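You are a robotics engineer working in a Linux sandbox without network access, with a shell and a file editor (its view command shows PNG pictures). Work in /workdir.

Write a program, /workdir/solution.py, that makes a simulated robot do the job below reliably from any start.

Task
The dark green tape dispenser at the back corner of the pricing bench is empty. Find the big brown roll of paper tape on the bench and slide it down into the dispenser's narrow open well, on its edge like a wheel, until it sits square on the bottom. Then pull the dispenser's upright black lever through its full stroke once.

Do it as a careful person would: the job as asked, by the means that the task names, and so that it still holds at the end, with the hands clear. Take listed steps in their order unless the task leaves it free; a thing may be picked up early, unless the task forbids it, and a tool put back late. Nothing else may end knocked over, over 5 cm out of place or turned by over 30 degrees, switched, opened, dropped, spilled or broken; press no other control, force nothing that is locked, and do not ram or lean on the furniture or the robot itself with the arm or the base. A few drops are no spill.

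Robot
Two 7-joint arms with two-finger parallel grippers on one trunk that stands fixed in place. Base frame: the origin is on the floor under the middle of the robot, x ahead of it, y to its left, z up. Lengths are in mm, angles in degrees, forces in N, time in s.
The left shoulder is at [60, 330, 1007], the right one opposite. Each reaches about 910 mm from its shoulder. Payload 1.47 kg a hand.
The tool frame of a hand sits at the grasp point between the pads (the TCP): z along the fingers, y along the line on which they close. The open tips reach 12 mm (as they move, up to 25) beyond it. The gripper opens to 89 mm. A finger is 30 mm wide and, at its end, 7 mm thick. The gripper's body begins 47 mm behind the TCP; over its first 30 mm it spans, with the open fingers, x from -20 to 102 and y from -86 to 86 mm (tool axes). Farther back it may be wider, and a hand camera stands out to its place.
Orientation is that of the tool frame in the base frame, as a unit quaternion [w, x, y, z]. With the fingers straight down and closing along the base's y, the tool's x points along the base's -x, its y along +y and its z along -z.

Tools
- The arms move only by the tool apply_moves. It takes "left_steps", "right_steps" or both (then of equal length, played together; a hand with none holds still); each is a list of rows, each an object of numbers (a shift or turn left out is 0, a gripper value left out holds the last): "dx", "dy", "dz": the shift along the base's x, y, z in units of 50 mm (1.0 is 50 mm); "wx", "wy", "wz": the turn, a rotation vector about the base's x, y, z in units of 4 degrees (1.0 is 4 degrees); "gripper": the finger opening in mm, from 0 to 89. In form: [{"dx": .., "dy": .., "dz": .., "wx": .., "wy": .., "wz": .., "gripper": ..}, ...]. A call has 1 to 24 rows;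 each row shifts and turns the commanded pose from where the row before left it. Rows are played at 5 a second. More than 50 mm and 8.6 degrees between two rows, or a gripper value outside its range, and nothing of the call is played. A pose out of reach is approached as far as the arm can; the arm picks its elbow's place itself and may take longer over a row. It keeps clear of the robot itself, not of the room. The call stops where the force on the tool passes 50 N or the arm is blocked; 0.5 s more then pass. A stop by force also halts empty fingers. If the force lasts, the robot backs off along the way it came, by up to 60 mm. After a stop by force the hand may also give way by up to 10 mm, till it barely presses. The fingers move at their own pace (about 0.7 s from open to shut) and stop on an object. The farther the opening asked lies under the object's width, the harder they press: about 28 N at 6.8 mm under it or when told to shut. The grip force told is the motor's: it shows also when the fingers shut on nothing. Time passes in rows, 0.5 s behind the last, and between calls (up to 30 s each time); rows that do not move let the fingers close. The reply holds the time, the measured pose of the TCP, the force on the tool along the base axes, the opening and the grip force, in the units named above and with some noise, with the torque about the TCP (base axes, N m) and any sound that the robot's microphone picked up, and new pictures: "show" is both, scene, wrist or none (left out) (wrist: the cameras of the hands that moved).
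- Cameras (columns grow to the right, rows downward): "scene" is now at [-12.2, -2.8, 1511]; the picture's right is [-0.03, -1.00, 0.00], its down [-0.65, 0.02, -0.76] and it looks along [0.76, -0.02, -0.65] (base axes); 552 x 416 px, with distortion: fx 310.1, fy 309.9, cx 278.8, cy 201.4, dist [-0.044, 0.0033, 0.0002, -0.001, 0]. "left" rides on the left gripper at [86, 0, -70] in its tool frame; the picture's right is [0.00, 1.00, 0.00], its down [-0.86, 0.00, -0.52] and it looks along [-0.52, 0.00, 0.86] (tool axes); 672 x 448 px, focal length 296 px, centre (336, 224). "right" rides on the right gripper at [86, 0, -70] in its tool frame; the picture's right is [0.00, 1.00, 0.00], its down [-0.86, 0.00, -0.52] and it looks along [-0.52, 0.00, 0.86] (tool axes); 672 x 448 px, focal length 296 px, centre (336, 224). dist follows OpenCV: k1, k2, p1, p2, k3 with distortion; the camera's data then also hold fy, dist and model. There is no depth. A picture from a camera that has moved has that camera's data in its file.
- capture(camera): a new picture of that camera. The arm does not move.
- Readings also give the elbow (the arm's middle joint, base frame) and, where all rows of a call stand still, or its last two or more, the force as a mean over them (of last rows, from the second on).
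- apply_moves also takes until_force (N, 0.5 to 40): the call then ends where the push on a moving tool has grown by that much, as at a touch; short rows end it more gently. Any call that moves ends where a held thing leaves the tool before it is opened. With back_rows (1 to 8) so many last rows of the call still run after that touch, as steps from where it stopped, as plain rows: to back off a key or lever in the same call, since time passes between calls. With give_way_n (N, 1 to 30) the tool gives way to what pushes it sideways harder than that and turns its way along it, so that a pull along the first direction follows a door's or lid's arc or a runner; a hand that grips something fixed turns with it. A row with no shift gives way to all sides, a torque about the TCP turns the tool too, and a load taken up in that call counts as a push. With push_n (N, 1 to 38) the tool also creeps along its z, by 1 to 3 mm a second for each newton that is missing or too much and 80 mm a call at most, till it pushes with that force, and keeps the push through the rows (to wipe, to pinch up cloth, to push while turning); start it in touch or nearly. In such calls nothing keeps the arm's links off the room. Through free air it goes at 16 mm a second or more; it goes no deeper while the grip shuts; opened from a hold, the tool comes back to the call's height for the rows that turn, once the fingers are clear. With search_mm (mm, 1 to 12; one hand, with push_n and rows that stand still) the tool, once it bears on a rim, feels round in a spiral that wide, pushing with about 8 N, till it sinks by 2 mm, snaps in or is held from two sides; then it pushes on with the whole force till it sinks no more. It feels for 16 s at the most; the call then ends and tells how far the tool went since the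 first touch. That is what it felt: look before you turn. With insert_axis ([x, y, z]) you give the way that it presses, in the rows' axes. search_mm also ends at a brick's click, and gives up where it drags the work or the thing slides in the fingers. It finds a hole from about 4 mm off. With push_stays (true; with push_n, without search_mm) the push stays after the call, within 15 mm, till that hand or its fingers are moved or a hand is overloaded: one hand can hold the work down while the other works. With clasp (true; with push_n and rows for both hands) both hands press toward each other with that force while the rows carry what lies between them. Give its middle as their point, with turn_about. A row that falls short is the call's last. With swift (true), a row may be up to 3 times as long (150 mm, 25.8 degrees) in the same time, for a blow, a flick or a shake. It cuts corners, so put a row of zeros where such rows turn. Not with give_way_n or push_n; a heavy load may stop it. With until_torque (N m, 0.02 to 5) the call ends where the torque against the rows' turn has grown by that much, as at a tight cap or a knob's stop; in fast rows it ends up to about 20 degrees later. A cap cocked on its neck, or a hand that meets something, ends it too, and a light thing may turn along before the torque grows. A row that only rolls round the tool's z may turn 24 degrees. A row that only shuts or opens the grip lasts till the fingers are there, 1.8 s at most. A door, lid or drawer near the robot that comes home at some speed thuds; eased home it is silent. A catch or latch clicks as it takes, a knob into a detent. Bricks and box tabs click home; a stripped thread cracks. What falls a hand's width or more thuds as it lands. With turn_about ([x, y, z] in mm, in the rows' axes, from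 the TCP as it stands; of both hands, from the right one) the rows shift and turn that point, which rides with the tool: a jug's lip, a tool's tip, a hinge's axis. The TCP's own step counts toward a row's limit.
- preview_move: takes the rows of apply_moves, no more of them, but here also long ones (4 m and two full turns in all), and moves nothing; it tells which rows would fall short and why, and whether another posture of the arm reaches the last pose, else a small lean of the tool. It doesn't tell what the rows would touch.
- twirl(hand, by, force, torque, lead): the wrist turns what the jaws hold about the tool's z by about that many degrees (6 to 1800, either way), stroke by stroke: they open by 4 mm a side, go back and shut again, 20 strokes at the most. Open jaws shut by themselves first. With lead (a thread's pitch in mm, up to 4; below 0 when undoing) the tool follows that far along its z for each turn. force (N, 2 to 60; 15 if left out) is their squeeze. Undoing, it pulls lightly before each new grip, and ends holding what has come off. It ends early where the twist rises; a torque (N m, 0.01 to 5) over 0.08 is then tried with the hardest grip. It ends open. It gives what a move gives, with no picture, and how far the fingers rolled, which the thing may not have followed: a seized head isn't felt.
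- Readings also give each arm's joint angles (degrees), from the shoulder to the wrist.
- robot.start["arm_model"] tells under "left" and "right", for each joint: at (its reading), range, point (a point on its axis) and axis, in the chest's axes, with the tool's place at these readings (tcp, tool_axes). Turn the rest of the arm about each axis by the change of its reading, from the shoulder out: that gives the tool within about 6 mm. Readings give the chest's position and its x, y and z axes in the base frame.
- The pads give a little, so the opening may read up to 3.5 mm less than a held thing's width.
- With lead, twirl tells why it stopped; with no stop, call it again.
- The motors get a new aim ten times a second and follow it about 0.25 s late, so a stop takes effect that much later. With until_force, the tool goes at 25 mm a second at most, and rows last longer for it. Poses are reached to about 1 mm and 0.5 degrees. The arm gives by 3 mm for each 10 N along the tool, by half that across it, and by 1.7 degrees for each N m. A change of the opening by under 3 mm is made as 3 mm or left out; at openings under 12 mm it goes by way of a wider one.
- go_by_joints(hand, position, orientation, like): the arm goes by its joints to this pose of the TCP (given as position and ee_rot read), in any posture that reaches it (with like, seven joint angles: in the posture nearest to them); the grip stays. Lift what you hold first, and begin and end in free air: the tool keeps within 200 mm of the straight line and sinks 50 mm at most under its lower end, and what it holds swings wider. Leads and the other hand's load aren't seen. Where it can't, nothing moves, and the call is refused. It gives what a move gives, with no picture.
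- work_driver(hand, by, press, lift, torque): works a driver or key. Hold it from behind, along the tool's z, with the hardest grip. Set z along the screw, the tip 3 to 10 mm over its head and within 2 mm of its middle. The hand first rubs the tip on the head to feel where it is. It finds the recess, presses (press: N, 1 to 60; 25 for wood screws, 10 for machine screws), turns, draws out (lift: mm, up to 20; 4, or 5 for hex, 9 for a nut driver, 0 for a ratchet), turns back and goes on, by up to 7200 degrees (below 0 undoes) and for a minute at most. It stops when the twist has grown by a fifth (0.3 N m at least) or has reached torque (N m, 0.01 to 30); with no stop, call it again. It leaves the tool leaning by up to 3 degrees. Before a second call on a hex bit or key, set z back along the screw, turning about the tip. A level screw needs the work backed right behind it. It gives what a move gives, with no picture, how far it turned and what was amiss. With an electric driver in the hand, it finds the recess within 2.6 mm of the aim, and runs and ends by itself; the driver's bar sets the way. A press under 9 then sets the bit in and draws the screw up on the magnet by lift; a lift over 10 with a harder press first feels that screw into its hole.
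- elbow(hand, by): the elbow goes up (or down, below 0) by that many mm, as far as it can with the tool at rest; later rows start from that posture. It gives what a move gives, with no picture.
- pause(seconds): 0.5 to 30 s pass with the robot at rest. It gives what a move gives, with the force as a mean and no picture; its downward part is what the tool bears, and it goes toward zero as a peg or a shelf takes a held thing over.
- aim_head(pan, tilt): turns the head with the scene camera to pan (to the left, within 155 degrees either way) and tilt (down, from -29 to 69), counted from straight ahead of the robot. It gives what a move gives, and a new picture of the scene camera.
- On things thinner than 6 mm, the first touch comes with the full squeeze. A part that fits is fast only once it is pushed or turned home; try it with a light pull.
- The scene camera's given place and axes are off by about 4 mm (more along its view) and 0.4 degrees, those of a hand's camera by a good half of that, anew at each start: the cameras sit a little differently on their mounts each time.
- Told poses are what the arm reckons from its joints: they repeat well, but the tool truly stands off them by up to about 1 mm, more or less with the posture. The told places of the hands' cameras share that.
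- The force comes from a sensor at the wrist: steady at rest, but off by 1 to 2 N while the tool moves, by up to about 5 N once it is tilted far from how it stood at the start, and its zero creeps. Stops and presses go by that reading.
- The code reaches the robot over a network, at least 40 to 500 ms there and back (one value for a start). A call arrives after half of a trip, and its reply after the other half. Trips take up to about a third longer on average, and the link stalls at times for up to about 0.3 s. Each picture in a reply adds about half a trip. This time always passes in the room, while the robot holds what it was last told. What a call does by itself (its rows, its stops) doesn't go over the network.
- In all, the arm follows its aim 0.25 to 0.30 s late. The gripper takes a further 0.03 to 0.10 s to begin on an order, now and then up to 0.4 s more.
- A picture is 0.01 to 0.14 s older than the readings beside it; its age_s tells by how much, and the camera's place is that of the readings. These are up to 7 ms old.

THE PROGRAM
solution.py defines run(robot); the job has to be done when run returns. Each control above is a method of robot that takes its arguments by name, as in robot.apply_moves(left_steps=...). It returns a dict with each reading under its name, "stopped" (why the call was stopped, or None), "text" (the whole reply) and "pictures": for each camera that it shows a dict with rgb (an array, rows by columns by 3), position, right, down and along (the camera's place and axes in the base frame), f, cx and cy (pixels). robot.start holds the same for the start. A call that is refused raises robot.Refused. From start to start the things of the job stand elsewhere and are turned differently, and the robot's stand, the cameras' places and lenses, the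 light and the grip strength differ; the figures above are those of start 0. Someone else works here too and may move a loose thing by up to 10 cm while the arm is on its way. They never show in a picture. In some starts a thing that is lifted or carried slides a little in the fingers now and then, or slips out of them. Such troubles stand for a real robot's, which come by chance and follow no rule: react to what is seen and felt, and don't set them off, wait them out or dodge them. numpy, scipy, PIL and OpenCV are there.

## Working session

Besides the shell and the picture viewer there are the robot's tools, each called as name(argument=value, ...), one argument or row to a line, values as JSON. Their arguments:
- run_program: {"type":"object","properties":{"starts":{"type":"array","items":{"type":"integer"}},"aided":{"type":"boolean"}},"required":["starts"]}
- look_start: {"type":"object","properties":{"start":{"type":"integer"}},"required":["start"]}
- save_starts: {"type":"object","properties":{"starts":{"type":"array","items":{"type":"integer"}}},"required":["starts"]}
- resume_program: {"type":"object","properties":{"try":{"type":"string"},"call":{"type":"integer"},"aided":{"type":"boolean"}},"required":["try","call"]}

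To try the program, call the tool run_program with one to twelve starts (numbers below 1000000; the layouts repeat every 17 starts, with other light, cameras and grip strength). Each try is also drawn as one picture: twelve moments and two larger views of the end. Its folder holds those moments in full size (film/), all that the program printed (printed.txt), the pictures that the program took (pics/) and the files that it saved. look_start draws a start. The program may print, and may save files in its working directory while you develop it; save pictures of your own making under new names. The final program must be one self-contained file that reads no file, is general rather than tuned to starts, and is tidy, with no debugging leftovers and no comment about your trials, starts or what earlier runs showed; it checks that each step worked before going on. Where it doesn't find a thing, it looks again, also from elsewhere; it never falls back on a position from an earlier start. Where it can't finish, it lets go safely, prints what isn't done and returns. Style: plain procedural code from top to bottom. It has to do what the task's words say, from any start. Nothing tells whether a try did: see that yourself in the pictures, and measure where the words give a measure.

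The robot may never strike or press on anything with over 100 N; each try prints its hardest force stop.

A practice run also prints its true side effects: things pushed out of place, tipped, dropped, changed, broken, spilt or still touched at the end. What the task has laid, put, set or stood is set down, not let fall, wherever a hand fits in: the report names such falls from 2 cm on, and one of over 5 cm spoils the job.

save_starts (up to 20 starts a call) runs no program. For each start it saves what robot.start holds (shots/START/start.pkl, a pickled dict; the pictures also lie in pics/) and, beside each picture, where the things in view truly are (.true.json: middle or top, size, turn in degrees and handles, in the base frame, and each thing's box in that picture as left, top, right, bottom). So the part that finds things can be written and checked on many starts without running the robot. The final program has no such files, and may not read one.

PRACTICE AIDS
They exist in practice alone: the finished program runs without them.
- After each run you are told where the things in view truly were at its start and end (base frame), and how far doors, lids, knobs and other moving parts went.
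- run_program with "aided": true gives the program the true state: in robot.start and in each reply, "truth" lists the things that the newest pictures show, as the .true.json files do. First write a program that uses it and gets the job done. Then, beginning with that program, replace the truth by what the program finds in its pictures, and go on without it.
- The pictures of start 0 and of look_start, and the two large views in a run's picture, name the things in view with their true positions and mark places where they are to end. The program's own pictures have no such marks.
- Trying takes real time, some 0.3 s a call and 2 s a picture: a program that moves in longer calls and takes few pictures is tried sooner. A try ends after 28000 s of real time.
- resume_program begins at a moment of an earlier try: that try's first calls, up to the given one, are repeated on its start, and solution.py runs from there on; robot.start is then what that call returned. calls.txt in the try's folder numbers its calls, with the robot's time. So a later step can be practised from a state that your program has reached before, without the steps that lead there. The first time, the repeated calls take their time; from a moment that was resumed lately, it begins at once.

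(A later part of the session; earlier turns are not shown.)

```bash
cd /workdir && ls && cat build.sh && wc -l p_*.py && cat p_head.py p_vision.py
```

```text
build.sh
d.sh
data.py
e.sh
fitdims.py
lib.py
m0.png
m1.png
mleft0.png
mleft1.png
mont.py
mright0.png
mright1.png
old
p_aided.py
p_dev.py
p_head.py
p_main.py
p_motion.py
p_plan.py
p_reach.py
p_topple.py
p_vision.py
pics
runs
short.py
shots
solution.py
start0
t1.py
t10.py
t11.py
t12.py
t2.py
t3.py
t4.py
t5.py
t6.py
t7.py
t8.py
t9.py
tp.py
tp2.py
tp3.py
tp4.py
u.py
z.png
cat p_head.py p_vision.py p_reach.py p_plan.py p_motion.py p_main.py > lib.py
cat lib.py $@ > solution.py
  122 p_aided.py
   59 p_dev.py
  103 p_head.py
  232 p_main.py
   93 p_motion.py
  164 p_plan.py
   89 p_reach.py
   12 p_topple.py
  312 p_vision.py
 1186 total
"""Load the paper tape roll into the dispenser's well and pull the dispenser's lever once.

A pose is (position, rotation matrix) in the base frame. The dispenser's frame has its origin on the
bench under the middle of the well: x across the well, away from the lever; y toward the dispenser's front.
A roll's frame has its origin in the roll's middle and x along its axis.
"""
from itertools import islice, product

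import cv2
import numpy as np
from scipy.ndimage import map_coordinates
from scipy.spatial.transform import Rotation

X, Y, Z = np.eye(3)
BENCH_Z = 850.0
ROLL_R, CORE_R, ROLL_HALF = 62.0, 38.0, 25.0
GRIP_R = 44.0                                   # from the roll's middle to the grasp point
WALL_GRIP = [17.0, 47.0, 0.0]                   # the grasp point on a fallen roll: above and beside its middle
FLOOR_H, RIM_H, HOUSING_H = 12.0, 85.0, 130.0   # heights over the bench
SEAT = (FLOOR_H + ROLL_R) * Z                   # the middle of the seated roll
BODY = np.array([[[-55, -72, 0], [55, 73, RIM_H]],
                 [[-55, 73, 0], [55, 168, HOUSING_H]],
                 [[-45, 168, 0], [45, 287.5, 46.5]]])
PIVOT = np.array([-67.0, 88.0, 80.0])
LEVER_REST, LEVER_STROKE = -6.8, 60.0           # degrees from upright, toward the front
LEVER_GRIP_R, LEVER_WIDTH = 145.0, 26.0
LEVER_BOX = [[-80, 55, 70], [-54, 92, 250]]
NEIGHBOURS = [[[140, -110, 0], [900, 60, 290]],        # the tub sealer's post and the machines behind it
              [[195, 60, 0], [900, 250, 335]],         # the tub sealer's raised arm
              [[135, 60, 0], [900, 270, 80]]]          # the tub sealer's base
CLUTTER = [[-120, -110, 0], [900, 735, 60]]            # room that loose things on the bench may take
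INNER_CLUTTER = [[-10, -110, 0], [900, 735, 60]]       # the same without the strip along the bench's edge
BENCH_TOP = [[-120, -110, -850], [900, 735, 12]]
ROLL_ROOM = [[-120, -110, 0], [900, 735, 2 * ROLL_R]]  # room in which the roll may stand
SIDE = {"left": 1, "right": -1}
UPPER_ARM, FOREARM, WRIST_OFFSET, HAND_LENGTH = 297.7, 351.1, 76.0, 246.7
FINGER_BALLS = np.array([[0, 2, 2, 14], [0, 10, -25, 18], [0, 20, -60, 25]], float)     # from the pad's face
HAND_BALLS = np.array([[0, 30, -110, 45], [0, -30, -110, 45], [86, 0, -68, 27], [55, 0, -125, 20],
                       [0, 0, -175, 55], [0, 0, -250, 65]], float)


class Trouble(Exception):
    """A step that cannot be carried out."""


# ---------------------------------------------------------------- geometry

def unit(v):
    return v / max(np.linalg.norm(v), 1e-9)


def turn(vector):
    """Rotation matrix of a rotation vector in degrees."""
    return cv2.Rodrigues(np.radians(np.asarray(vector, float)))[0]


def azimuth(v):
    return np.degrees(np.arctan2(v[1], v[0]))


def angle_between(a, b):
    return np.degrees(np.arccos(np.clip(unit(a) @ unit(b), -1, 1)))


def wrap(angle):
    return (angle + 180) % 360 - 180


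def to_base(pose, points):
    return pose[0] + np.asarray(points, float) @ pose[1].T


def to_local(pose, points):
    return (np.asarray(points, float) - pose[0]) @ pose[1]


def roll_frame(axis):
    """Axes with x along the roll's axis; z is up for a roll on its edge."""
    axis = unit(axis)
    across = unit(np.cross(Z if abs(axis[2]) < 0.9 else X, axis))
    return np.column_stack([axis, across, np.cross(axis, across)])


def shifted(pose, shift):
    return pose[0] + shift, pose[1]


def box_distances(points, boxes):
    """The distance of each point from each box."""
    boxes, points = np.asarray(boxes, float), points[:, None]
    return np.linalg.norm(np.maximum(np.maximum(boxes[:, 0] - points, points - boxes[:, 1]), 0), axis=2)


def lies_flat(roll):
    return abs(roll[1][2, 0]) > 0.7


def same_place(roll, other, distance, angle):
    """Whether two roll poses agree within a distance and an angle between their axes."""
    return (roll is not None and np.linalg.norm(roll[0] - other[0]) < distance
            and abs(roll[1][:, 0] @ other[1][:, 0]) > np.cos(np.radians(angle)))


# ---------------------------------------------------------------- seeing

def ramp(value, low, high):
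    return np.clip((value - low) / (high - low), 0, 1)


def best(entries):
    """The entry whose first item, its score, is highest."""
    return max(entries, key=lambda entry: entry[0])


def prepared(picture):
    """Add to a picture its white-balanced colours and how brown and how green each pixel is."""
    rgb = cv2.GaussianBlur(picture["rgb"].astype(np.float32), (0, 0), 0.7)
    bright, dim = rgb.max(axis=2), rgb.min(axis=2)
    pale = (dim > 0.68 * bright) & (bright < 250)
    pale &= bright >= (np.percentile(bright[pale], 70) if pale.any() else 0)
    white = np.median(rgb[pale], axis=0) if pale.any() else np.full(3, 200.0)
    colour = (rgb / np.maximum(white, 1)).astype(np.float32)
    red, green, blue = cv2.split(np.log(colour + 0.03))
    warmth, tint = red - blue, green - (red + blue) / 2
    brown = (ramp(colour[..., 0] - colour[..., 2], 0.06, 0.17) * ramp(warmth, 2.4, 1.9)
             * ramp(tint + 0.02 - 0.06 * warmth, -0.06, -0.02) * ramp(tint - 0.25 * warmth, 0.06, 0.0))
    tint = cv2.GaussianBlur(tint - 0.17 * warmth, (0, 0), 1.0)
    tint -= np.clip(np.median(tint), -0.012, 0.006)
    green = ramp(tint, 0.01, 0.03) * ramp(warmth, -0.08, -0.01) * ramp(warmth, 0.6, 0.45)
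    axes = np.column_stack([picture["right"], picture["down"], picture["along"]])
    return dict(picture, position=np.array(picture["position"], float), axes=axes,
                colour=colour, brown=brown, green=green)


def remounted(view, mount):
    """The view with its camera's told place (mm) and axes (degrees) corrected, in the camera's own axes."""
    return dict(view, position=view["position"] + view["axes"] @ mount[:3], axes=view["axes"] @ turn(mount[3:]))


def project(view, points):
    """Pixels of base-frame points."""
    local = (points - view["position"]) @ view["axes"]
    x, y = (np.clip(local[..., i] / np.maximum(local[..., 2], 1e-3), -2.5, 2.5) for i in (0, 1))
    if view.get("dist") is not None:
        k1, k2, p1, p2, k3 = view["dist"]
        r = x * x + y * y
        gain = 1 + r * (k1 + r * (k2 + r * k3))
        x, y = x * gain + 2 * p1 * x * y + p2 * (r + 2 * x * x), y * gain + p1 * (r + 2 * y * y) + 2 * p2 * x * y
    return np.stack([view["cx"] - 0.5 + view["f"] * x, view["cy"] - 0.5 + view.get("fy", view["f"]) * y], axis=-1)


def sample(image, pixels, outside=0.0):
    return map_coordinates(image, [pixels[..., 1], pixels[..., 0]], order=1, cval=outside)


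def roll_outline(eye, grown=0.0):
    """Points on a roll's rims and flanks, their directions, and which are on its outline seen from the eyes."""
    ring = np.radians(np.arange(0, 360, 10))
    eye = eye[..., None, :]
    bearing = np.arctan2(eye[..., 2], eye[..., 1])
    half_seen = np.arccos(np.minimum((ROLL_R + grown) / np.hypot(eye[..., 1], eye[..., 2] + 1e-6), 1))
    across = np.linspace(-0.8, 0.8, 7)
    angle = np.concatenate([np.tile(ring, 2) + 0 * bearing, bearing + np.repeat([1, -1], 7) * half_seen], axis=-1)
    along = np.concatenate([np.repeat([1, -1], len(ring)), across, across]) * (ROLL_HALF + grown) + 0 * angle
    on_rim = np.arange(angle.shape[-1]) < 2 * len(ring)
    points = np.stack([along, (ROLL_R + grown) * np.cos(angle), (ROLL_R + grown) * np.sin(angle)], axis=-1)
    directions = np.where(on_rim[:, None], np.stack([0 * angle, -np.sin(angle), np.cos(angle)], axis=-1), X)
    tread_seen = np.cos(angle - bearing) > np.cos(half_seen)
    face_seen = (eye[..., 0] - along) * along > 0
    return points, directions, np.where(on_rim, tread_seen ^ face_seen, half_seen > 0)


def roll_edges(eye):
    """Points on the roll's outline and on the rim of its core where a face is well seen, and their directions."""
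    points, directions, on_outline = roll_outline(eye)
    facing = (eye[0] - points[:, 0]) * np.sign(points[:, 0]) > 0.4 * np.linalg.norm(eye)
    on_core = facing & (np.abs(points[:, 0]) == ROLL_HALF) & (np.arange(len(points)) % 2 == 0)
    core = points[on_core] * [1, CORE_R / ROLL_R, CORE_R / ROLL_R]
    return np.vstack([points[on_outline], core]), np.vstack([directions[on_outline], directions[on_core]])


def roll_scores(view, middles, frames, band):
    """For many roll poses: how much browner the picture is just inside the outline than just outside."""
    eyes = np.einsum("ni,nij->nj", view["position"] - middles, frames)
    means = []
    for grown in (-band, band):
        points, _, on_outline = roll_outline(eyes, grown)
        brown = sample(view["brown"], project(view, middles[:, None] + points @ frames.transpose(0, 2, 1)))
        means.append((brown * on_outline).sum(axis=1) / np.maximum(on_outline.sum(axis=1), 1))
    return means[0] - means[1]


def is_brown(view, roll):
    return roll_scores(view, roll[0][None], roll[1][None], 4)[0] > 0.2


def hidden_by_dispenser(eye, points):
    """Which points (dispenser's frame) have the dispenser's body or lever between them and the eye."""
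    boxes = np.array([*BODY, LEVER_BOX], float) + [[0.3], [-0.3]]
    cuts = (boxes[None] - points[:, None, None]) / (eye - points + 1e-6)[:, None, None]
    enter, leave = cuts.min(axis=2).max(axis=2), cuts.max(axis=2).min(axis=2)
    return ((enter < leave) & (leave > 0)).any(axis=1)


def dispenser_edges(eye):
    """Points on the dispenser's edges that the eye sees, and the edges' directions."""
    lines = [([-29, y, RIM_H], [29, y, RIM_H]) for y in (-66, 66)]
    lines += [([x, -66, RIM_H], [x, 66, RIM_H]) for x in (-29.5, 29.5)]
    for (x0, y0, _), (x1, y1, top) in BODY:
        lines += [([x, y0, z], [x, y1, z]) for x in (x0, x1) for z in (0, top)]
    for box, end, foot in ((0, 0, 0), (1, 0, RIM_H), (1, 1, 0), (2, 1, 0)):
        (x0, _, _), (x1, _, top) = BODY[box]
        y = BODY[box, end, 1]
        lines += [([x0, y, top], [x1, y, top])] + [([x, y, foot], [x, y, top]) for x in (x0, x1)]
    points, directions = [], []
    for a, b in np.array(lines, float):
        for distance in np.arange(5, np.linalg.norm(b - a) - 4, 5 if a[2] == b[2] > 0 else 12):
            points.append(a + distance * unit(b - a))
            directions.append(unit(b - a))
    seen = ~hidden_by_dispenser(eye, np.array(points))
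    return np.array(points)[seen], np.array(directions)[seen]


def dispenser_scores(view, origins, frames, band):
    """For many dispenser poses: how much greener the picture is on the dispenser than round it."""
    eyes = np.einsum("ni,nij->nj", view["position"] - origins, frames)
    points, areas = [], []
    for low, high in BODY:
        counts = np.ceil((high - low) / (12 + 2 * band)).astype(int)
        cell = (high - low) / counts
        for axis, end in ((0, 0), (0, 1), (1, 0), (1, 1), (2, 1)):
            ticks = [low[i] + cell[i] * (np.arange(counts[i]) + 0.5) for i in range(3)]
            ticks[axis] = [(low, high)[end][axis]]
            normal = np.eye(3)[axis] * (2 * end - 1)
            face = np.stack(np.meshgrid(*ticks), axis=-1).reshape(-1, 3)
            off = (face + normal)[:, None]
            face = face[~((off > BODY[:, 0]) & (off < BODY[:, 1])).all(axis=2).any(axis=1)]
            points += list(face)
            areas += [normal * cell.prod() / cell[axis]] * len(face)
    points, areas = np.array(points), np.array(areas)
    sight = eyes[:, None] - points
    weights = np.maximum((sight * areas).sum(axis=2), 0) / np.linalg.norm(sight, axis=2)
    green = sample(view["green"], project(view, origins[:, None] + points @ frames.transpose(0, 2, 1)))
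    around = [[x, y, top] for (_, y0, _), (half, y1, top) in BODY for x in (-half - 30, half + 30)
              for y in np.linspace(y0 + 15, y1 - 15, 3)]
    around += [[x, y, top] for x in (-35, 0, 35) for y, top in ((-100, RIM_H), (310, 50))]
    spill = [sample(view["green"], project(view, origins[:, None] + ring @ frames.transpose(0, 2, 1)))
             for ring in (np.array(around), np.array(around) * [1, 1, 0])]
    return (green * weights).sum(axis=1) / weights.sum(axis=1) - np.minimum(*spill).mean(axis=1)


def search(view, scores, places, frames, spacing, yaw_step):
    """The best pose among these places and frames, refined by level shifts and turns; gives score and pose."""
    if len(places) == 0:
        return 0.0, None
    places, frames = np.repeat(places, len(frames), axis=0), np.tile(frames, (len(places), 1, 1))
    first = np.concatenate([scores(view, places[i:i + 2000], frames[i:i + 2000], 10)
                            for i in range(0, len(places), 2000)])
    steps = np.stack(np.meshgrid(*[[0, -1, 1]] * 3), axis=-1).reshape(-1, 3)
    found = []
    for index in np.argsort(-first)[:5]:
        place, frame = places[index], frames[index]
        for size, band in ((0.5, 8), (0.5, 7), (0.3, 5), (0.2, 4), (0.15, 3), (0.1, 3), (0.0, 4)):
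            near = place + steps * [1, 1, 0] * size * spacing
            turned = np.array([turn(Z * step * size * yaw_step) @ frame for step in steps[:, 2]])
            values = scores(view, near, turned, band)
            place, frame = near[values.argmax()], turned[values.argmax()]
        found.append((values.max(), (place, frame)))
    return best(found)


def grid(xs, ys, z):
    return np.stack(np.meshgrid(xs, ys, [z]), axis=-1).reshape(-1, 3).astype(float)


def match_edges(view, points, directions, reach):
    """Look across each projected model edge for the picture's edge; gives its pixel, normal and weight."""
    pixels = project(view, points)
    tangents = project(view, points + directions) - pixels
    tangents /= np.maximum(np.linalg.norm(tangents, axis=1, keepdims=True), 1e-9)
    normals = tangents[:, ::-1] * [1, -1]
    offsets = np.arange(-reach - 1, reach + 1.01, 0.5)
    strips = (pixels[:, None, None] + offsets[:, None, None] * normals[:, None, None]
              + np.arange(-2, 3)[:, None] * tangents[:, None, None])
    profile = np.stack([sample(view["colour"][..., c], strips, np.nan).mean(axis=2) for c in range(3)], axis=-1)
    slope = profile[:, 2:] - profile[:, :-2]
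    grey = slope.mean(axis=2)
    strength = np.sqrt(grey ** 2 + 9 * ((slope - grey[..., None]) ** 2).sum(axis=2))
    in_picture = np.isfinite(strength).all(axis=1)
    strength = np.nan_to_num(strength)
    before, peak, after = strength[:, :-2], strength[:, 1:-1], strength[:, 2:]
    offsets = offsets[2:-2]
    merit = np.where((peak > before) & (peak >= after), peak, 0) * np.exp(-(offsets / reach) ** 2)
    at = np.arange(len(points)), merit.argmax(axis=1)
    fine = 0.25 * (after[at] - before[at]) / np.maximum(2 * peak[at] - before[at] - after[at], 1e-9)
    found = pixels + (offsets[at[1]] + np.clip(fine, -0.5, 0.5))[:, None] * normals
    return found, normals, ramp(merit[at], 0.008, 0.04) * in_picture


def fit_edges(views, edges, pose, freedom, mount_freedom=(0,) * 6, widest=16):
    """Fit a model's edges to pictures of one camera. The freedoms are the expected errors of the pose (shift and
    turn in its own axes) and of the camera's mount. Gives the share of edges matched, the pose and the mount."""
    scale = np.concatenate([freedom, mount_freedom]).astype(float)
    free = np.eye(len(scale))[scale > 0] * scale

    def unpack(values):
        change = values @ free
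        return (to_base(pose, change[:3]), pose[1] @ turn(change[3:6])), change[6:]

    def misses(values):
        place, mount = unpack(values)
        return np.concatenate([np.sum((project(remounted(view, mount), to_base(place, points)) - found) * normals, 1)
                               for view, points, found, normals, _ in matches])

    values = np.zeros(len(free))
    for reach in [pixels for pixels in (16, 12, 8, 6, 4, 3, 2, 2) if pixels <= widest]:
        place, mount = unpack(values)
        matches = []
        for view in views:
            points, directions = edges(to_local(place, view["position"]))
            found = match_edges(remounted(view, mount), to_base(place, points), directions @ place[1].T, reach)
            matches.append((view, points, *found))
        strengths = np.concatenate([match[4] for match in matches])
        for _ in range(4):
            miss = misses(values)
            slopes = np.array([(misses(values + 0.01 * e) - miss) / 0.01 for e in np.eye(len(free))])
            weights = 0.5 * strengths / (1 + (3 * miss / reach) ** 2) ** 2
            values -= np.linalg.solve((slopes * weights) @ slopes.T + np.eye(len(free)),
                                      (slopes * weights) @ miss + values)
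    matched = (np.abs(misses(values)) < 1.3) & (strengths > 0.3)
    return matched.sum() / max(len(matched), 1), *unpack(values)


def find_dispenser(view):
    """The dispenser's pose in one picture, or None."""
    places = grid(np.arange(150, 1100, 25), np.arange(-800, 800, 25), BENCH_Z)
    green = cv2.blur(view["green"], (11, 11))
    places = places[sample(green, project(view, places + Z * 60)) > 0.15]
    score, pose = search(view, dispenser_scores, places, np.array([turn(Z * a) for a in range(0, 360, 10)]), 25, 10)
    if score < 0.45:
        return None
    matched, pose, _ = fit_edges([view], dispenser_edges, pose, [15, 15, 0, 0, 0, 5], widest=8)
    return pose if matched > 0.45 else None


def roll_candidates(view, dispenser):
    """Poses that the roll may have in a picture, likeliest first: on its edge or flat, on the bench or the dispenser."""
    on_edge, flat = np.array([turn(Z * a) for a in range(0, 180, 20)]), roll_frame(Z)[None]
    brown = cv2.dilate(cv2.blur(view["brown"], (5, 5)), np.ones((15, 15)))
    bench = grid(np.arange(-130, 520, 16), np.arange(-110, 760, 16), 0)
    tops = [grid(np.arange(low[0], high[0], 16), np.arange(low[1], high[1], 16), high[2]) for low, high in BODY]
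    bench = bench[box_distances(bench, [*BODY, *NEIGHBOURS]).min(axis=1) > 10]
    found = []
    for support, handicap in ((bench, 0), (grid([0], [0], FLOOR_H), 0), (np.vstack(tops), 0.05)):
        for frames, height in ((on_edge, ROLL_R), (flat, ROLL_HALF)):
            places = to_base(dispenser, support + Z * height)
            probes = places[:, None] + 45 * np.array([X, -X, Y, -Y, Z])
            places = places[(sample(brown, project(view, probes)) > 0.6).sum(axis=1) >= 2]
            score, pose = search(view, roll_scores, places, frames, 16, 20)
            found.append((score - handicap, pose))
    found.sort(key=lambda entry: -entry[0])
    return [pose for score, pose in found if score > max(0.45, found[0][0] - 0.25)]


def free_places(view, dispenser, roll):
    """Middles for a roll set down on the bench in front of the dispenser, those over bare bench first."""
    points = grid(np.arange(-105, 60, 5), np.arange(300, 640, 5), 0)
    pixels = project(view, to_base(dispenser, points))
    tones = np.log(cv2.GaussianBlur(view["colour"], (0, 0), 2.5) + 0.03)
    tones = np.stack([sample(tones[..., c], pixels, -3) for c in range(3)], axis=-1)
    sight, toward = to_base(dispenser, points) - view["position"], roll[0] - view["position"]
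    beside_roll = np.linalg.norm(np.cross(sight, toward), axis=1) / np.linalg.norm(sight, axis=1) > ROLL_R + 30
    taken = points[beside_roll & (np.abs(tones - np.percentile(tones[beside_roll], 70, axis=0)).max(axis=1) > 0.5)]
    places = [np.array([x, y, ROLL_R]) for y in range(370, 571, 40) for x in (-50, -70)]
    places.sort(key=lambda place: (np.abs(taken - place)[:, :2] < [33, 62]).all(axis=1).sum() // 10)
    return to_base(dispenser, places)


def measure_roll(view, dispenser, expected):
    """The exact pose of the roll in a hand camera's picture, or None."""
    candidates = roll_candidates(view, dispenser)
    fits = [(0.6, candidates[0] if candidates else None)]
    for guess, widest in product([*candidates, expected], (16, 6)):
        freedom = [6, 10, 10, 0, 6, 6] if lies_flat(guess) else [10, 10, 0, 0, 0, 10]
        matched, pose, mount = fit_edges([view], roll_edges, guess, freedom, [0, 0, 5, 0, 0, 0], widest)
        if is_brown(view, pose) and abs(mount[2]) < 20:
            fits.append((matched, pose))
    return best(fits)[1]


def sits_in_well(view, dispenser):
    """Whether a hand camera's picture shows the roll square on the bottom of the well."""
    def edges(eye):
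        points, directions = roll_edges(eye)
        seen = ~hidden_by_dispenser(eye + SEAT, points + SEAT)
        return points[seen], directions[seen]

    seat = (to_base(dispenser, SEAT), dispenser[1])
    matched, pose, _ = best(fit_edges([view], edges, shifted(seat, y * seat[1][:, 1]), [4, 4, 6, 0, 3, 3], widest=8)
                            for y in (0, -4, 4))
    return matched > 0.6 and is_brown(view, pose) and same_place(pose, seat, 10, 6) and pose[0][2] < seat[0][2] + 6


def measure_slide(view, tool, before):
    """How far the held roll's middle lies from its proper place in the hand, in the tool's axes."""
    frame = tool[1][:, [1, 2, 0]]
    places = to_base(tool, [[x, 0, GRIP_R + z] for x in range(-36, 37, 3) for z in range(-15, 37, 3)])
    brownest = places[roll_scores(view, places, np.tile(frame, (len(places), 1, 1)), 3).argmax()]
    guesses = [brownest + z * tool[1][:, 2] for z in (-5, 0, 5)]
    guesses += [to_base(tool, before + (GRIP_R + z) * Z) for z in (0, 6, 12, 18)]
    matched, pose, _ = best(fit_edges([view], roll_edges, (guess, frame), [2, 8, 8, 0, 0, 0], widest=12)
                            for guess in guesses)
    return to_local(tool, pose[0]) - GRIP_R * Z if matched > 0.6 else before
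```

```bash
cd /workdir && cat p_reach.py p_plan.py
```

```text
# ---------------------------------------------------------------- reach and clearance

def tool_axes(closing, lean=0.0, fingers=-Z):
    """Fingers that close along a direction and are then leant about it."""
    return turn(closing * lean) @ np.column_stack([np.cross(closing, fingers), closing, fingers])


def headed_axes(swing, heading):
    """Fingers down with the camera toward the heading, then swung by a rotation vector."""
    return turn(swing) @ turn(Z * heading) @ np.diag([1.0, -1.0, -1.0])


def swing_and_heading(hand, pose, spin=0.0):
    """Inverse of headed_axes; of the equal headings, the one nearest to that wrist spin."""
    fingers = pose[1][:, 2]
    swing = unit(np.cross(-Z, fingers)) * angle_between(-Z, fingers)
    near = azimuth(pose[0] - shoulder(hand)) + spin
    return swing, near + wrap(azimuth(turn(-swing) @ pose[1][:, 0]) - near)


def shoulder(hand):
    return np.array([60.0, 330.0 * SIDE[hand], 1007.0])


def interpolate(hand, poses, step, twist, spin=0.0):
    """Closely spaced poses from the first pose on, turning the way that avoids the wrist's end stop."""
    path = []
    for a, b in zip(poses, poses[1:]):
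        (swing_a, head_a), (swing_b, head_b) = swing_and_heading(hand, a, spin), swing_and_heading(hand, b)
        spin = 0.0
        turned = np.hypot(np.linalg.norm(swing_b - swing_a), head_b - head_a)
        count = int(max(np.linalg.norm(b[0] - a[0]) / step, turned / twist)) + 1
        for t in np.arange(1, count + 1) / count:
            path.append((a[0] + t * (b[0] - a[0]),
                         headed_axes(swing_a + t * (swing_b - swing_a), head_a + t * (head_b - head_a))))
    return path


def arm_balls(hand, pose, opening=89.0):
    """Balls (x, y, z, radius) round the hand and the forearm with the elbow up; None if out of easy reach."""
    fingers = pose[1][:, 2]
    flange = pose[0] - HAND_LENGTH * fingers
    elbow = root = shoulder(hand)
    for _ in range(3):
        outward = unit(flange - elbow - fingers * ((flange - elbow) @ fingers))
        wrist = flange - WRIST_OFFSET * outward
        span = np.linalg.norm(wrist - root)
        line = (wrist - root) / span
        foot = min((UPPER_ARM ** 2 - FOREARM ** 2 + span ** 2) / (2 * span), UPPER_ARM)
        elbow = root + foot * line + np.sqrt(max(UPPER_ARM ** 2 - foot ** 2, 0)) * unit(Z - line * line[2])
    if not (230 < span < 636 and 20 < angle_between(wrist - elbow, fingers) < 160
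            and angle_between(outward, pose[1][:, 0]) < 145):
        return None
    forearm = [[*(elbow + t * (wrist - elbow)), 70] for t in np.linspace(0, 1, 7)]
    jaw = FINGER_BALLS + [0, opening / 2, 0, 0]
    balls = np.vstack([jaw, jaw * [1, -1, 1, 1], HAND_BALLS])
    return np.vstack([np.column_stack([to_base(pose, balls[:, :3]), balls[:, 3]]), forearm])


def is_free(hand, poses, dispenser, margin=5.0, loaded=False, more=(LEVER_BOX, CLUTTER)):
    """Whether the way through these poses is in reach and clear of the things on the bench."""
    ring = np.radians(np.arange(0, 360, 30))
    load = np.array([[ROLL_R * np.cos(a), y, GRIP_R + ROLL_R * np.sin(a)] for a in ring for y in (-25, 25)])
    boxes = [*BODY, *NEIGHBOURS, *more]
    for pose in list(poses[1:]) + interpolate(hand, poses, 40, 20):
        balls = arm_balls(hand, pose, 2 * ROLL_HALF if loaded else 89.0)
        if balls is None:
            return False
        if loaded:
            balls = np.vstack([balls, np.column_stack([to_base(pose, load), np.zeros(len(load))])])
        if (box_distances(to_local(dispenser, balls[:, :3]), boxes) - balls[:, 3:]).min() < margin:
            return False
    return True


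def backed(pose, distance):
    return shifted(pose, -distance * pose[1][:, 2])


def grasp_at(middle, axes):
    """The tool pose that holds a roll with its middle at that point."""
    return backed((middle, axes), GRIP_R)


def rest_pose(hand):
    position = np.array([300.0, 520.0 * SIDE[hand], 1190.0])
    return position, headed_axes(np.zeros(3), azimuth(position - shoulder(hand)))


# ---------------------------------------------------------------- planning

def route(hand, here, goal, dispenser):
    """Way points that bring the empty hand to the goal, or None."""
    home = (np.array([380.0, 200.0 * SIDE[hand], 1170.0]), rest_pose(hand)[1])
    outs, ins = ([[], [eased(hand, np.maximum(to_base(pose, GRIP_R * Z), [-np.inf, -np.inf, BENCH_Z + 255]), pose[1])],
                  [(0.35 * home[0] + 0.65 * pose[0], pose[1])], [(0.7 * home[0] + 0.3 * pose[0], pose[1])],
                  [eased(hand, to_base(dispenser, [14, 250, 220]), pose[1])]] for pose in (here, goal))
    vias = sorted((first + middle + last for middle in ([], [home]) for first in outs for last in ins), key=len)
    for margin, via in product((20, 10, 2), vias):
        if is_free(hand, [here, *via, goal], dispenser, margin, more=(LEVER_BOX, ROLL_ROOM)):
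            return [*via, goal]
    return None


def survey_poses(hand, dispenser):
    """Poses from which the hand's camera sees the well from three sides."""
    target = to_base(dispenser, [0, 30, RIM_H])
    heading = azimuth(target - shoulder(hand))
    for spin in (-90, 0, 90):
        for lean in range(0, 51, 10):
            axes = headed_axes(-lean * (turn(Z * heading) @ Y), heading + spin)
            pose = backed((target + 25 * axes[:, 0], axes), (210 - 25 * axes[2, 0]) / -axes[2, 2])
            if is_free(hand, [pose, pose], dispenser, margin=22):
                yield pose
                break


def eased(hand, middle, axes):
    """The pose that holds a roll at that point, with the fingers leant outward as far as the reach needs:
    about the roll's axis where that helps, which keeps the roll upright."""
    side = turn(Z * azimuth(middle - shoulder(hand))) @ Y
    axis = axes[:, 1] * np.sign(axes[:, 1] @ side)
    for tilt, lean in product(range(0, 51, 5), range(0, 36, 5)):
        pose = grasp_at(middle, turn(-tilt * side) @ turn(-lean * axis) @ axes)
        if arm_balls(hand, shifted(pose, 20 * Z)) is not None:
            break
    return pose


def grasp_poses(hand, roll, style):
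    """Four poses that take a standing roll by its faces: high over it, just over it, round it and holding it.
    The style is the closing direction, the hand's lean about the roll's axis and the angle by which the hand
    tips a far roll toward itself."""
    closing, lean, tip = style
    axis = roll[1][:, 0] * np.sign(roll[1][:, 0] @ closing)
    upright = tool_axes(axis, lean)
    out = -upright[:, 2]
    tipping = turn(tip * np.cross(axis, Z))
    axes = tipping @ upright
    foot = roll[0] - np.sign(tip) * ROLL_HALF * axis - ROLL_R * Z
    return [eased(hand, roll[0] + 50 * out + 65 * Z, axes), (roll[0] + (GRIP_R + 48) * out, axes),
            (roll[0] + GRIP_R * out, axes), grasp_at(foot + tipping @ (roll[0] - foot), axes)]


def grasp_styles(hand, roll, dispenser, effort):
    """The styles in which the hand can take the roll, plainest first, up to an effort in degrees of lean."""
    away = roll[1][:, 0] * (1 if roll[1][:, 0] @ (roll[0] - shoulder(hand)) > 0 else -1)
    choices = sorted((abs(lean) + 5 * tip, lean, tip) for lean in range(-70, 71, 10) for tip in (0, 11, 17, 24, 32))
    styles = ((sign * away, lean, sign * tip) for cost, lean, tip in choices if cost <= effort for sign in (1, -1))
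    return list(islice((style for style in styles
                        if is_free(hand, grasp_poses(hand, roll, style), dispenser, margin=2)), 6))


def ways_to_well(hand, roll, dispenser):
    """Ways over the dispenser's housing and past its lever; the last two poses are over the well and in it."""
    for lean, sign in product((0, 10, -10, 20, -20), (1, -1)):
        axes = tool_axes(sign * dispenser[1][:, 0], lean)
        seat = grasp_at(to_base(dispenser, SEAT), axes)
        over = shifted(seat, (RIM_H - FLOOR_H + 30) * Z)
        if is_free(hand, [over, over, seat], dispenser, margin=2):
            yield [eased(hand, to_base(dispenser, [14, y, HOUSING_H + ROLL_R + 26]), axes)
                   for y in (250, 150, 50) if y < to_local(dispenser, roll[0])[1]] + [over, seat]


def ways_to_bench(hand, places, dispenser):
    """Ways to a place on the bench from which a hand can take the roll to the well."""
    for middle, effort, yaw in product(places, (10, 30, 50), (0, -20, 20, -40, 40)):
        place = (middle, dispenser[1] @ turn(Z * yaw))
        if any(plan_for(other, place, dispenser, ways_to_well(other, place, dispenser), effort) for other in SIDE):
            for style in grasp_styles(hand, place, dispenser, max(effort, 30)):
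                seat = grasp_poses(hand, place, style)[-1]
                yield [eased(hand, middle + 90 * Z, seat[1]), seat]


def lifts(hand, hold):
    """Ways to lift the held roll. A tipped roll is first turned upright, just over the bench."""
    middle, (_, closing, fingers) = to_base(hold, GRIP_R * Z), hold[1].T
    level = unit(np.cross(Z, fingers))
    for height, axis in product((90, 155), [closing] if abs(closing[2]) < 0.05 else [level, -level]):
        axes = tool_axes(axis, 0, fingers)
        yield [grasp_at(middle + 8 * Z, axes), eased(hand, middle + height * Z, axes)]


def plan_for(hand, roll, dispenser, ways, effort):
    """A style of grasp and the way on which the hand then carries the roll, as upright as it can; or None."""
    styles = grasp_styles(hand, roll, dispenser, effort)
    holds = [grasp_poses(hand, roll, style)[-1] for style in styles]
    starts = [(style, hold, lift) for style, hold in zip(styles, holds) for lift in lifts(hand, hold)]
    plan, least_tilt = None, 1.0
    for way in islice(ways, 20) if styles else ():
        if not is_free(hand, [way[0], *way[:-1]], dispenser, loaded=True, more=[LEVER_BOX]):
            continue
        for style, hold, lift in starts:
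            tilt = max(abs(axes[2, 1]) for _, axes in interpolate(hand, lift + way, 60, 20))
            if (tilt < least_tilt - 0.02 and is_free(hand, [hold, *lift], dispenser, margin=2)
                    and is_free(hand, [lift[-1], lift[-1], way[0]], dispenser, loaded=True)):
                plan, least_tilt = (style, lift + way), tilt
                if tilt < 0.07:
                    return plan
    return plan


def plan_carry(roll, places, dispenser):
    """Which hand takes the roll, whether it goes to the well or first to a handier place, and how; or None."""
    for effort, to_well, hand in product((30, 50, 210), (True, False), SIDE):
        ways = ways_to_well(hand, roll, dispenser) if to_well else ways_to_bench(hand, places, dispenser)
        plan = plan_for(hand, roll, dispenser, ways, effort)
        if plan:
            return hand, to_well, *plan
    return None


def plans_to_stand_up(roll, places, dispenser):
    """Hands and poses that take a fallen roll by its wall, lift it, turn it on its edge and set it down."""
    up = roll[1][:, 0] * np.sign(roll[1][2, 0])
    headings = sorted(range(-150, 181, 30), key=abs)
    for lean, heading, hand, sign in product((0, 15, 30, 42), headings, SIDE, (1, -1)):
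        outward = unit(np.cross(up, turn(Z * heading) @ dispenser[1][:, 1]))
        lying = (roll[0], np.column_stack([up, outward, np.cross(up, outward)]))
        hold = (to_base(lying, WALL_GRIP), tool_axes(sign * outward, lean, -up))
        lifted = shifted(backed(hold, 60), 85 * Z)
        if not is_free(hand, [lifted, lifted, hold], dispenser, more=[LEVER_BOX, BENCH_TOP]):
            continue
        for middle, spin, yaw in product(places[:4], (0, 30, -30), headings):
            axis = turn(Z * yaw) @ -dispenser[1][:, 0]
            standing = (middle, turn(axis * spin) @ np.column_stack([axis, Z, np.cross(axis, Z)]))
            seat = (to_base(standing, WALL_GRIP), standing[1] @ lying[1].T @ hold[1])
            over, away = shifted(seat, 75 * Z), backed(seat, 55)
            if (seat[1][2, 0] > -0.1 and angle_between(seat[1][:, 2], seat[0] - shoulder(hand)) > 25
                    and is_free(hand, [over, seat, away], dispenser, more=[LEVER_BOX, BENCH_TOP, INNER_CLUTTER])
                    and is_free(hand, [lifted, over], dispenser)
                    and plan_carry((middle, roll_frame(axis)), places, dispenser)):
                yield hand, hold, lifted, over, seat
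                break


def lever_pose(dispenser, style, angle):
    """The pose that holds the lever so many degrees into its stroke, with a pad behind the handle."""
    sign, lean = style
    frame = dispenser[1] @ turn(-X * (LEVER_REST + angle))
    return to_base(dispenser, PIVOT) + LEVER_GRIP_R * frame[:, 2], frame @ tool_axes(sign * Y, -sign * lean)


def plan_lever(dispenser):
    """Which hand pulls the lever and in which style."""
    for lean, hand, sign in product((30, 15, 45, 0, 60), ("right", "left"), (1, -1)):
        stroke = [lever_pose(dispenser, (sign, lean), angle) for angle in range(0, 64, 9)]
        ready = backed(stroke[0], 75)
        if is_free(hand, [ready, *stroke], dispenser, more=[CLUTTER]) and route(hand, rest_pose(hand), ready, dispenser):
            return hand, (sign, lean)
    raise Trouble("no hand reaches the lever")
```

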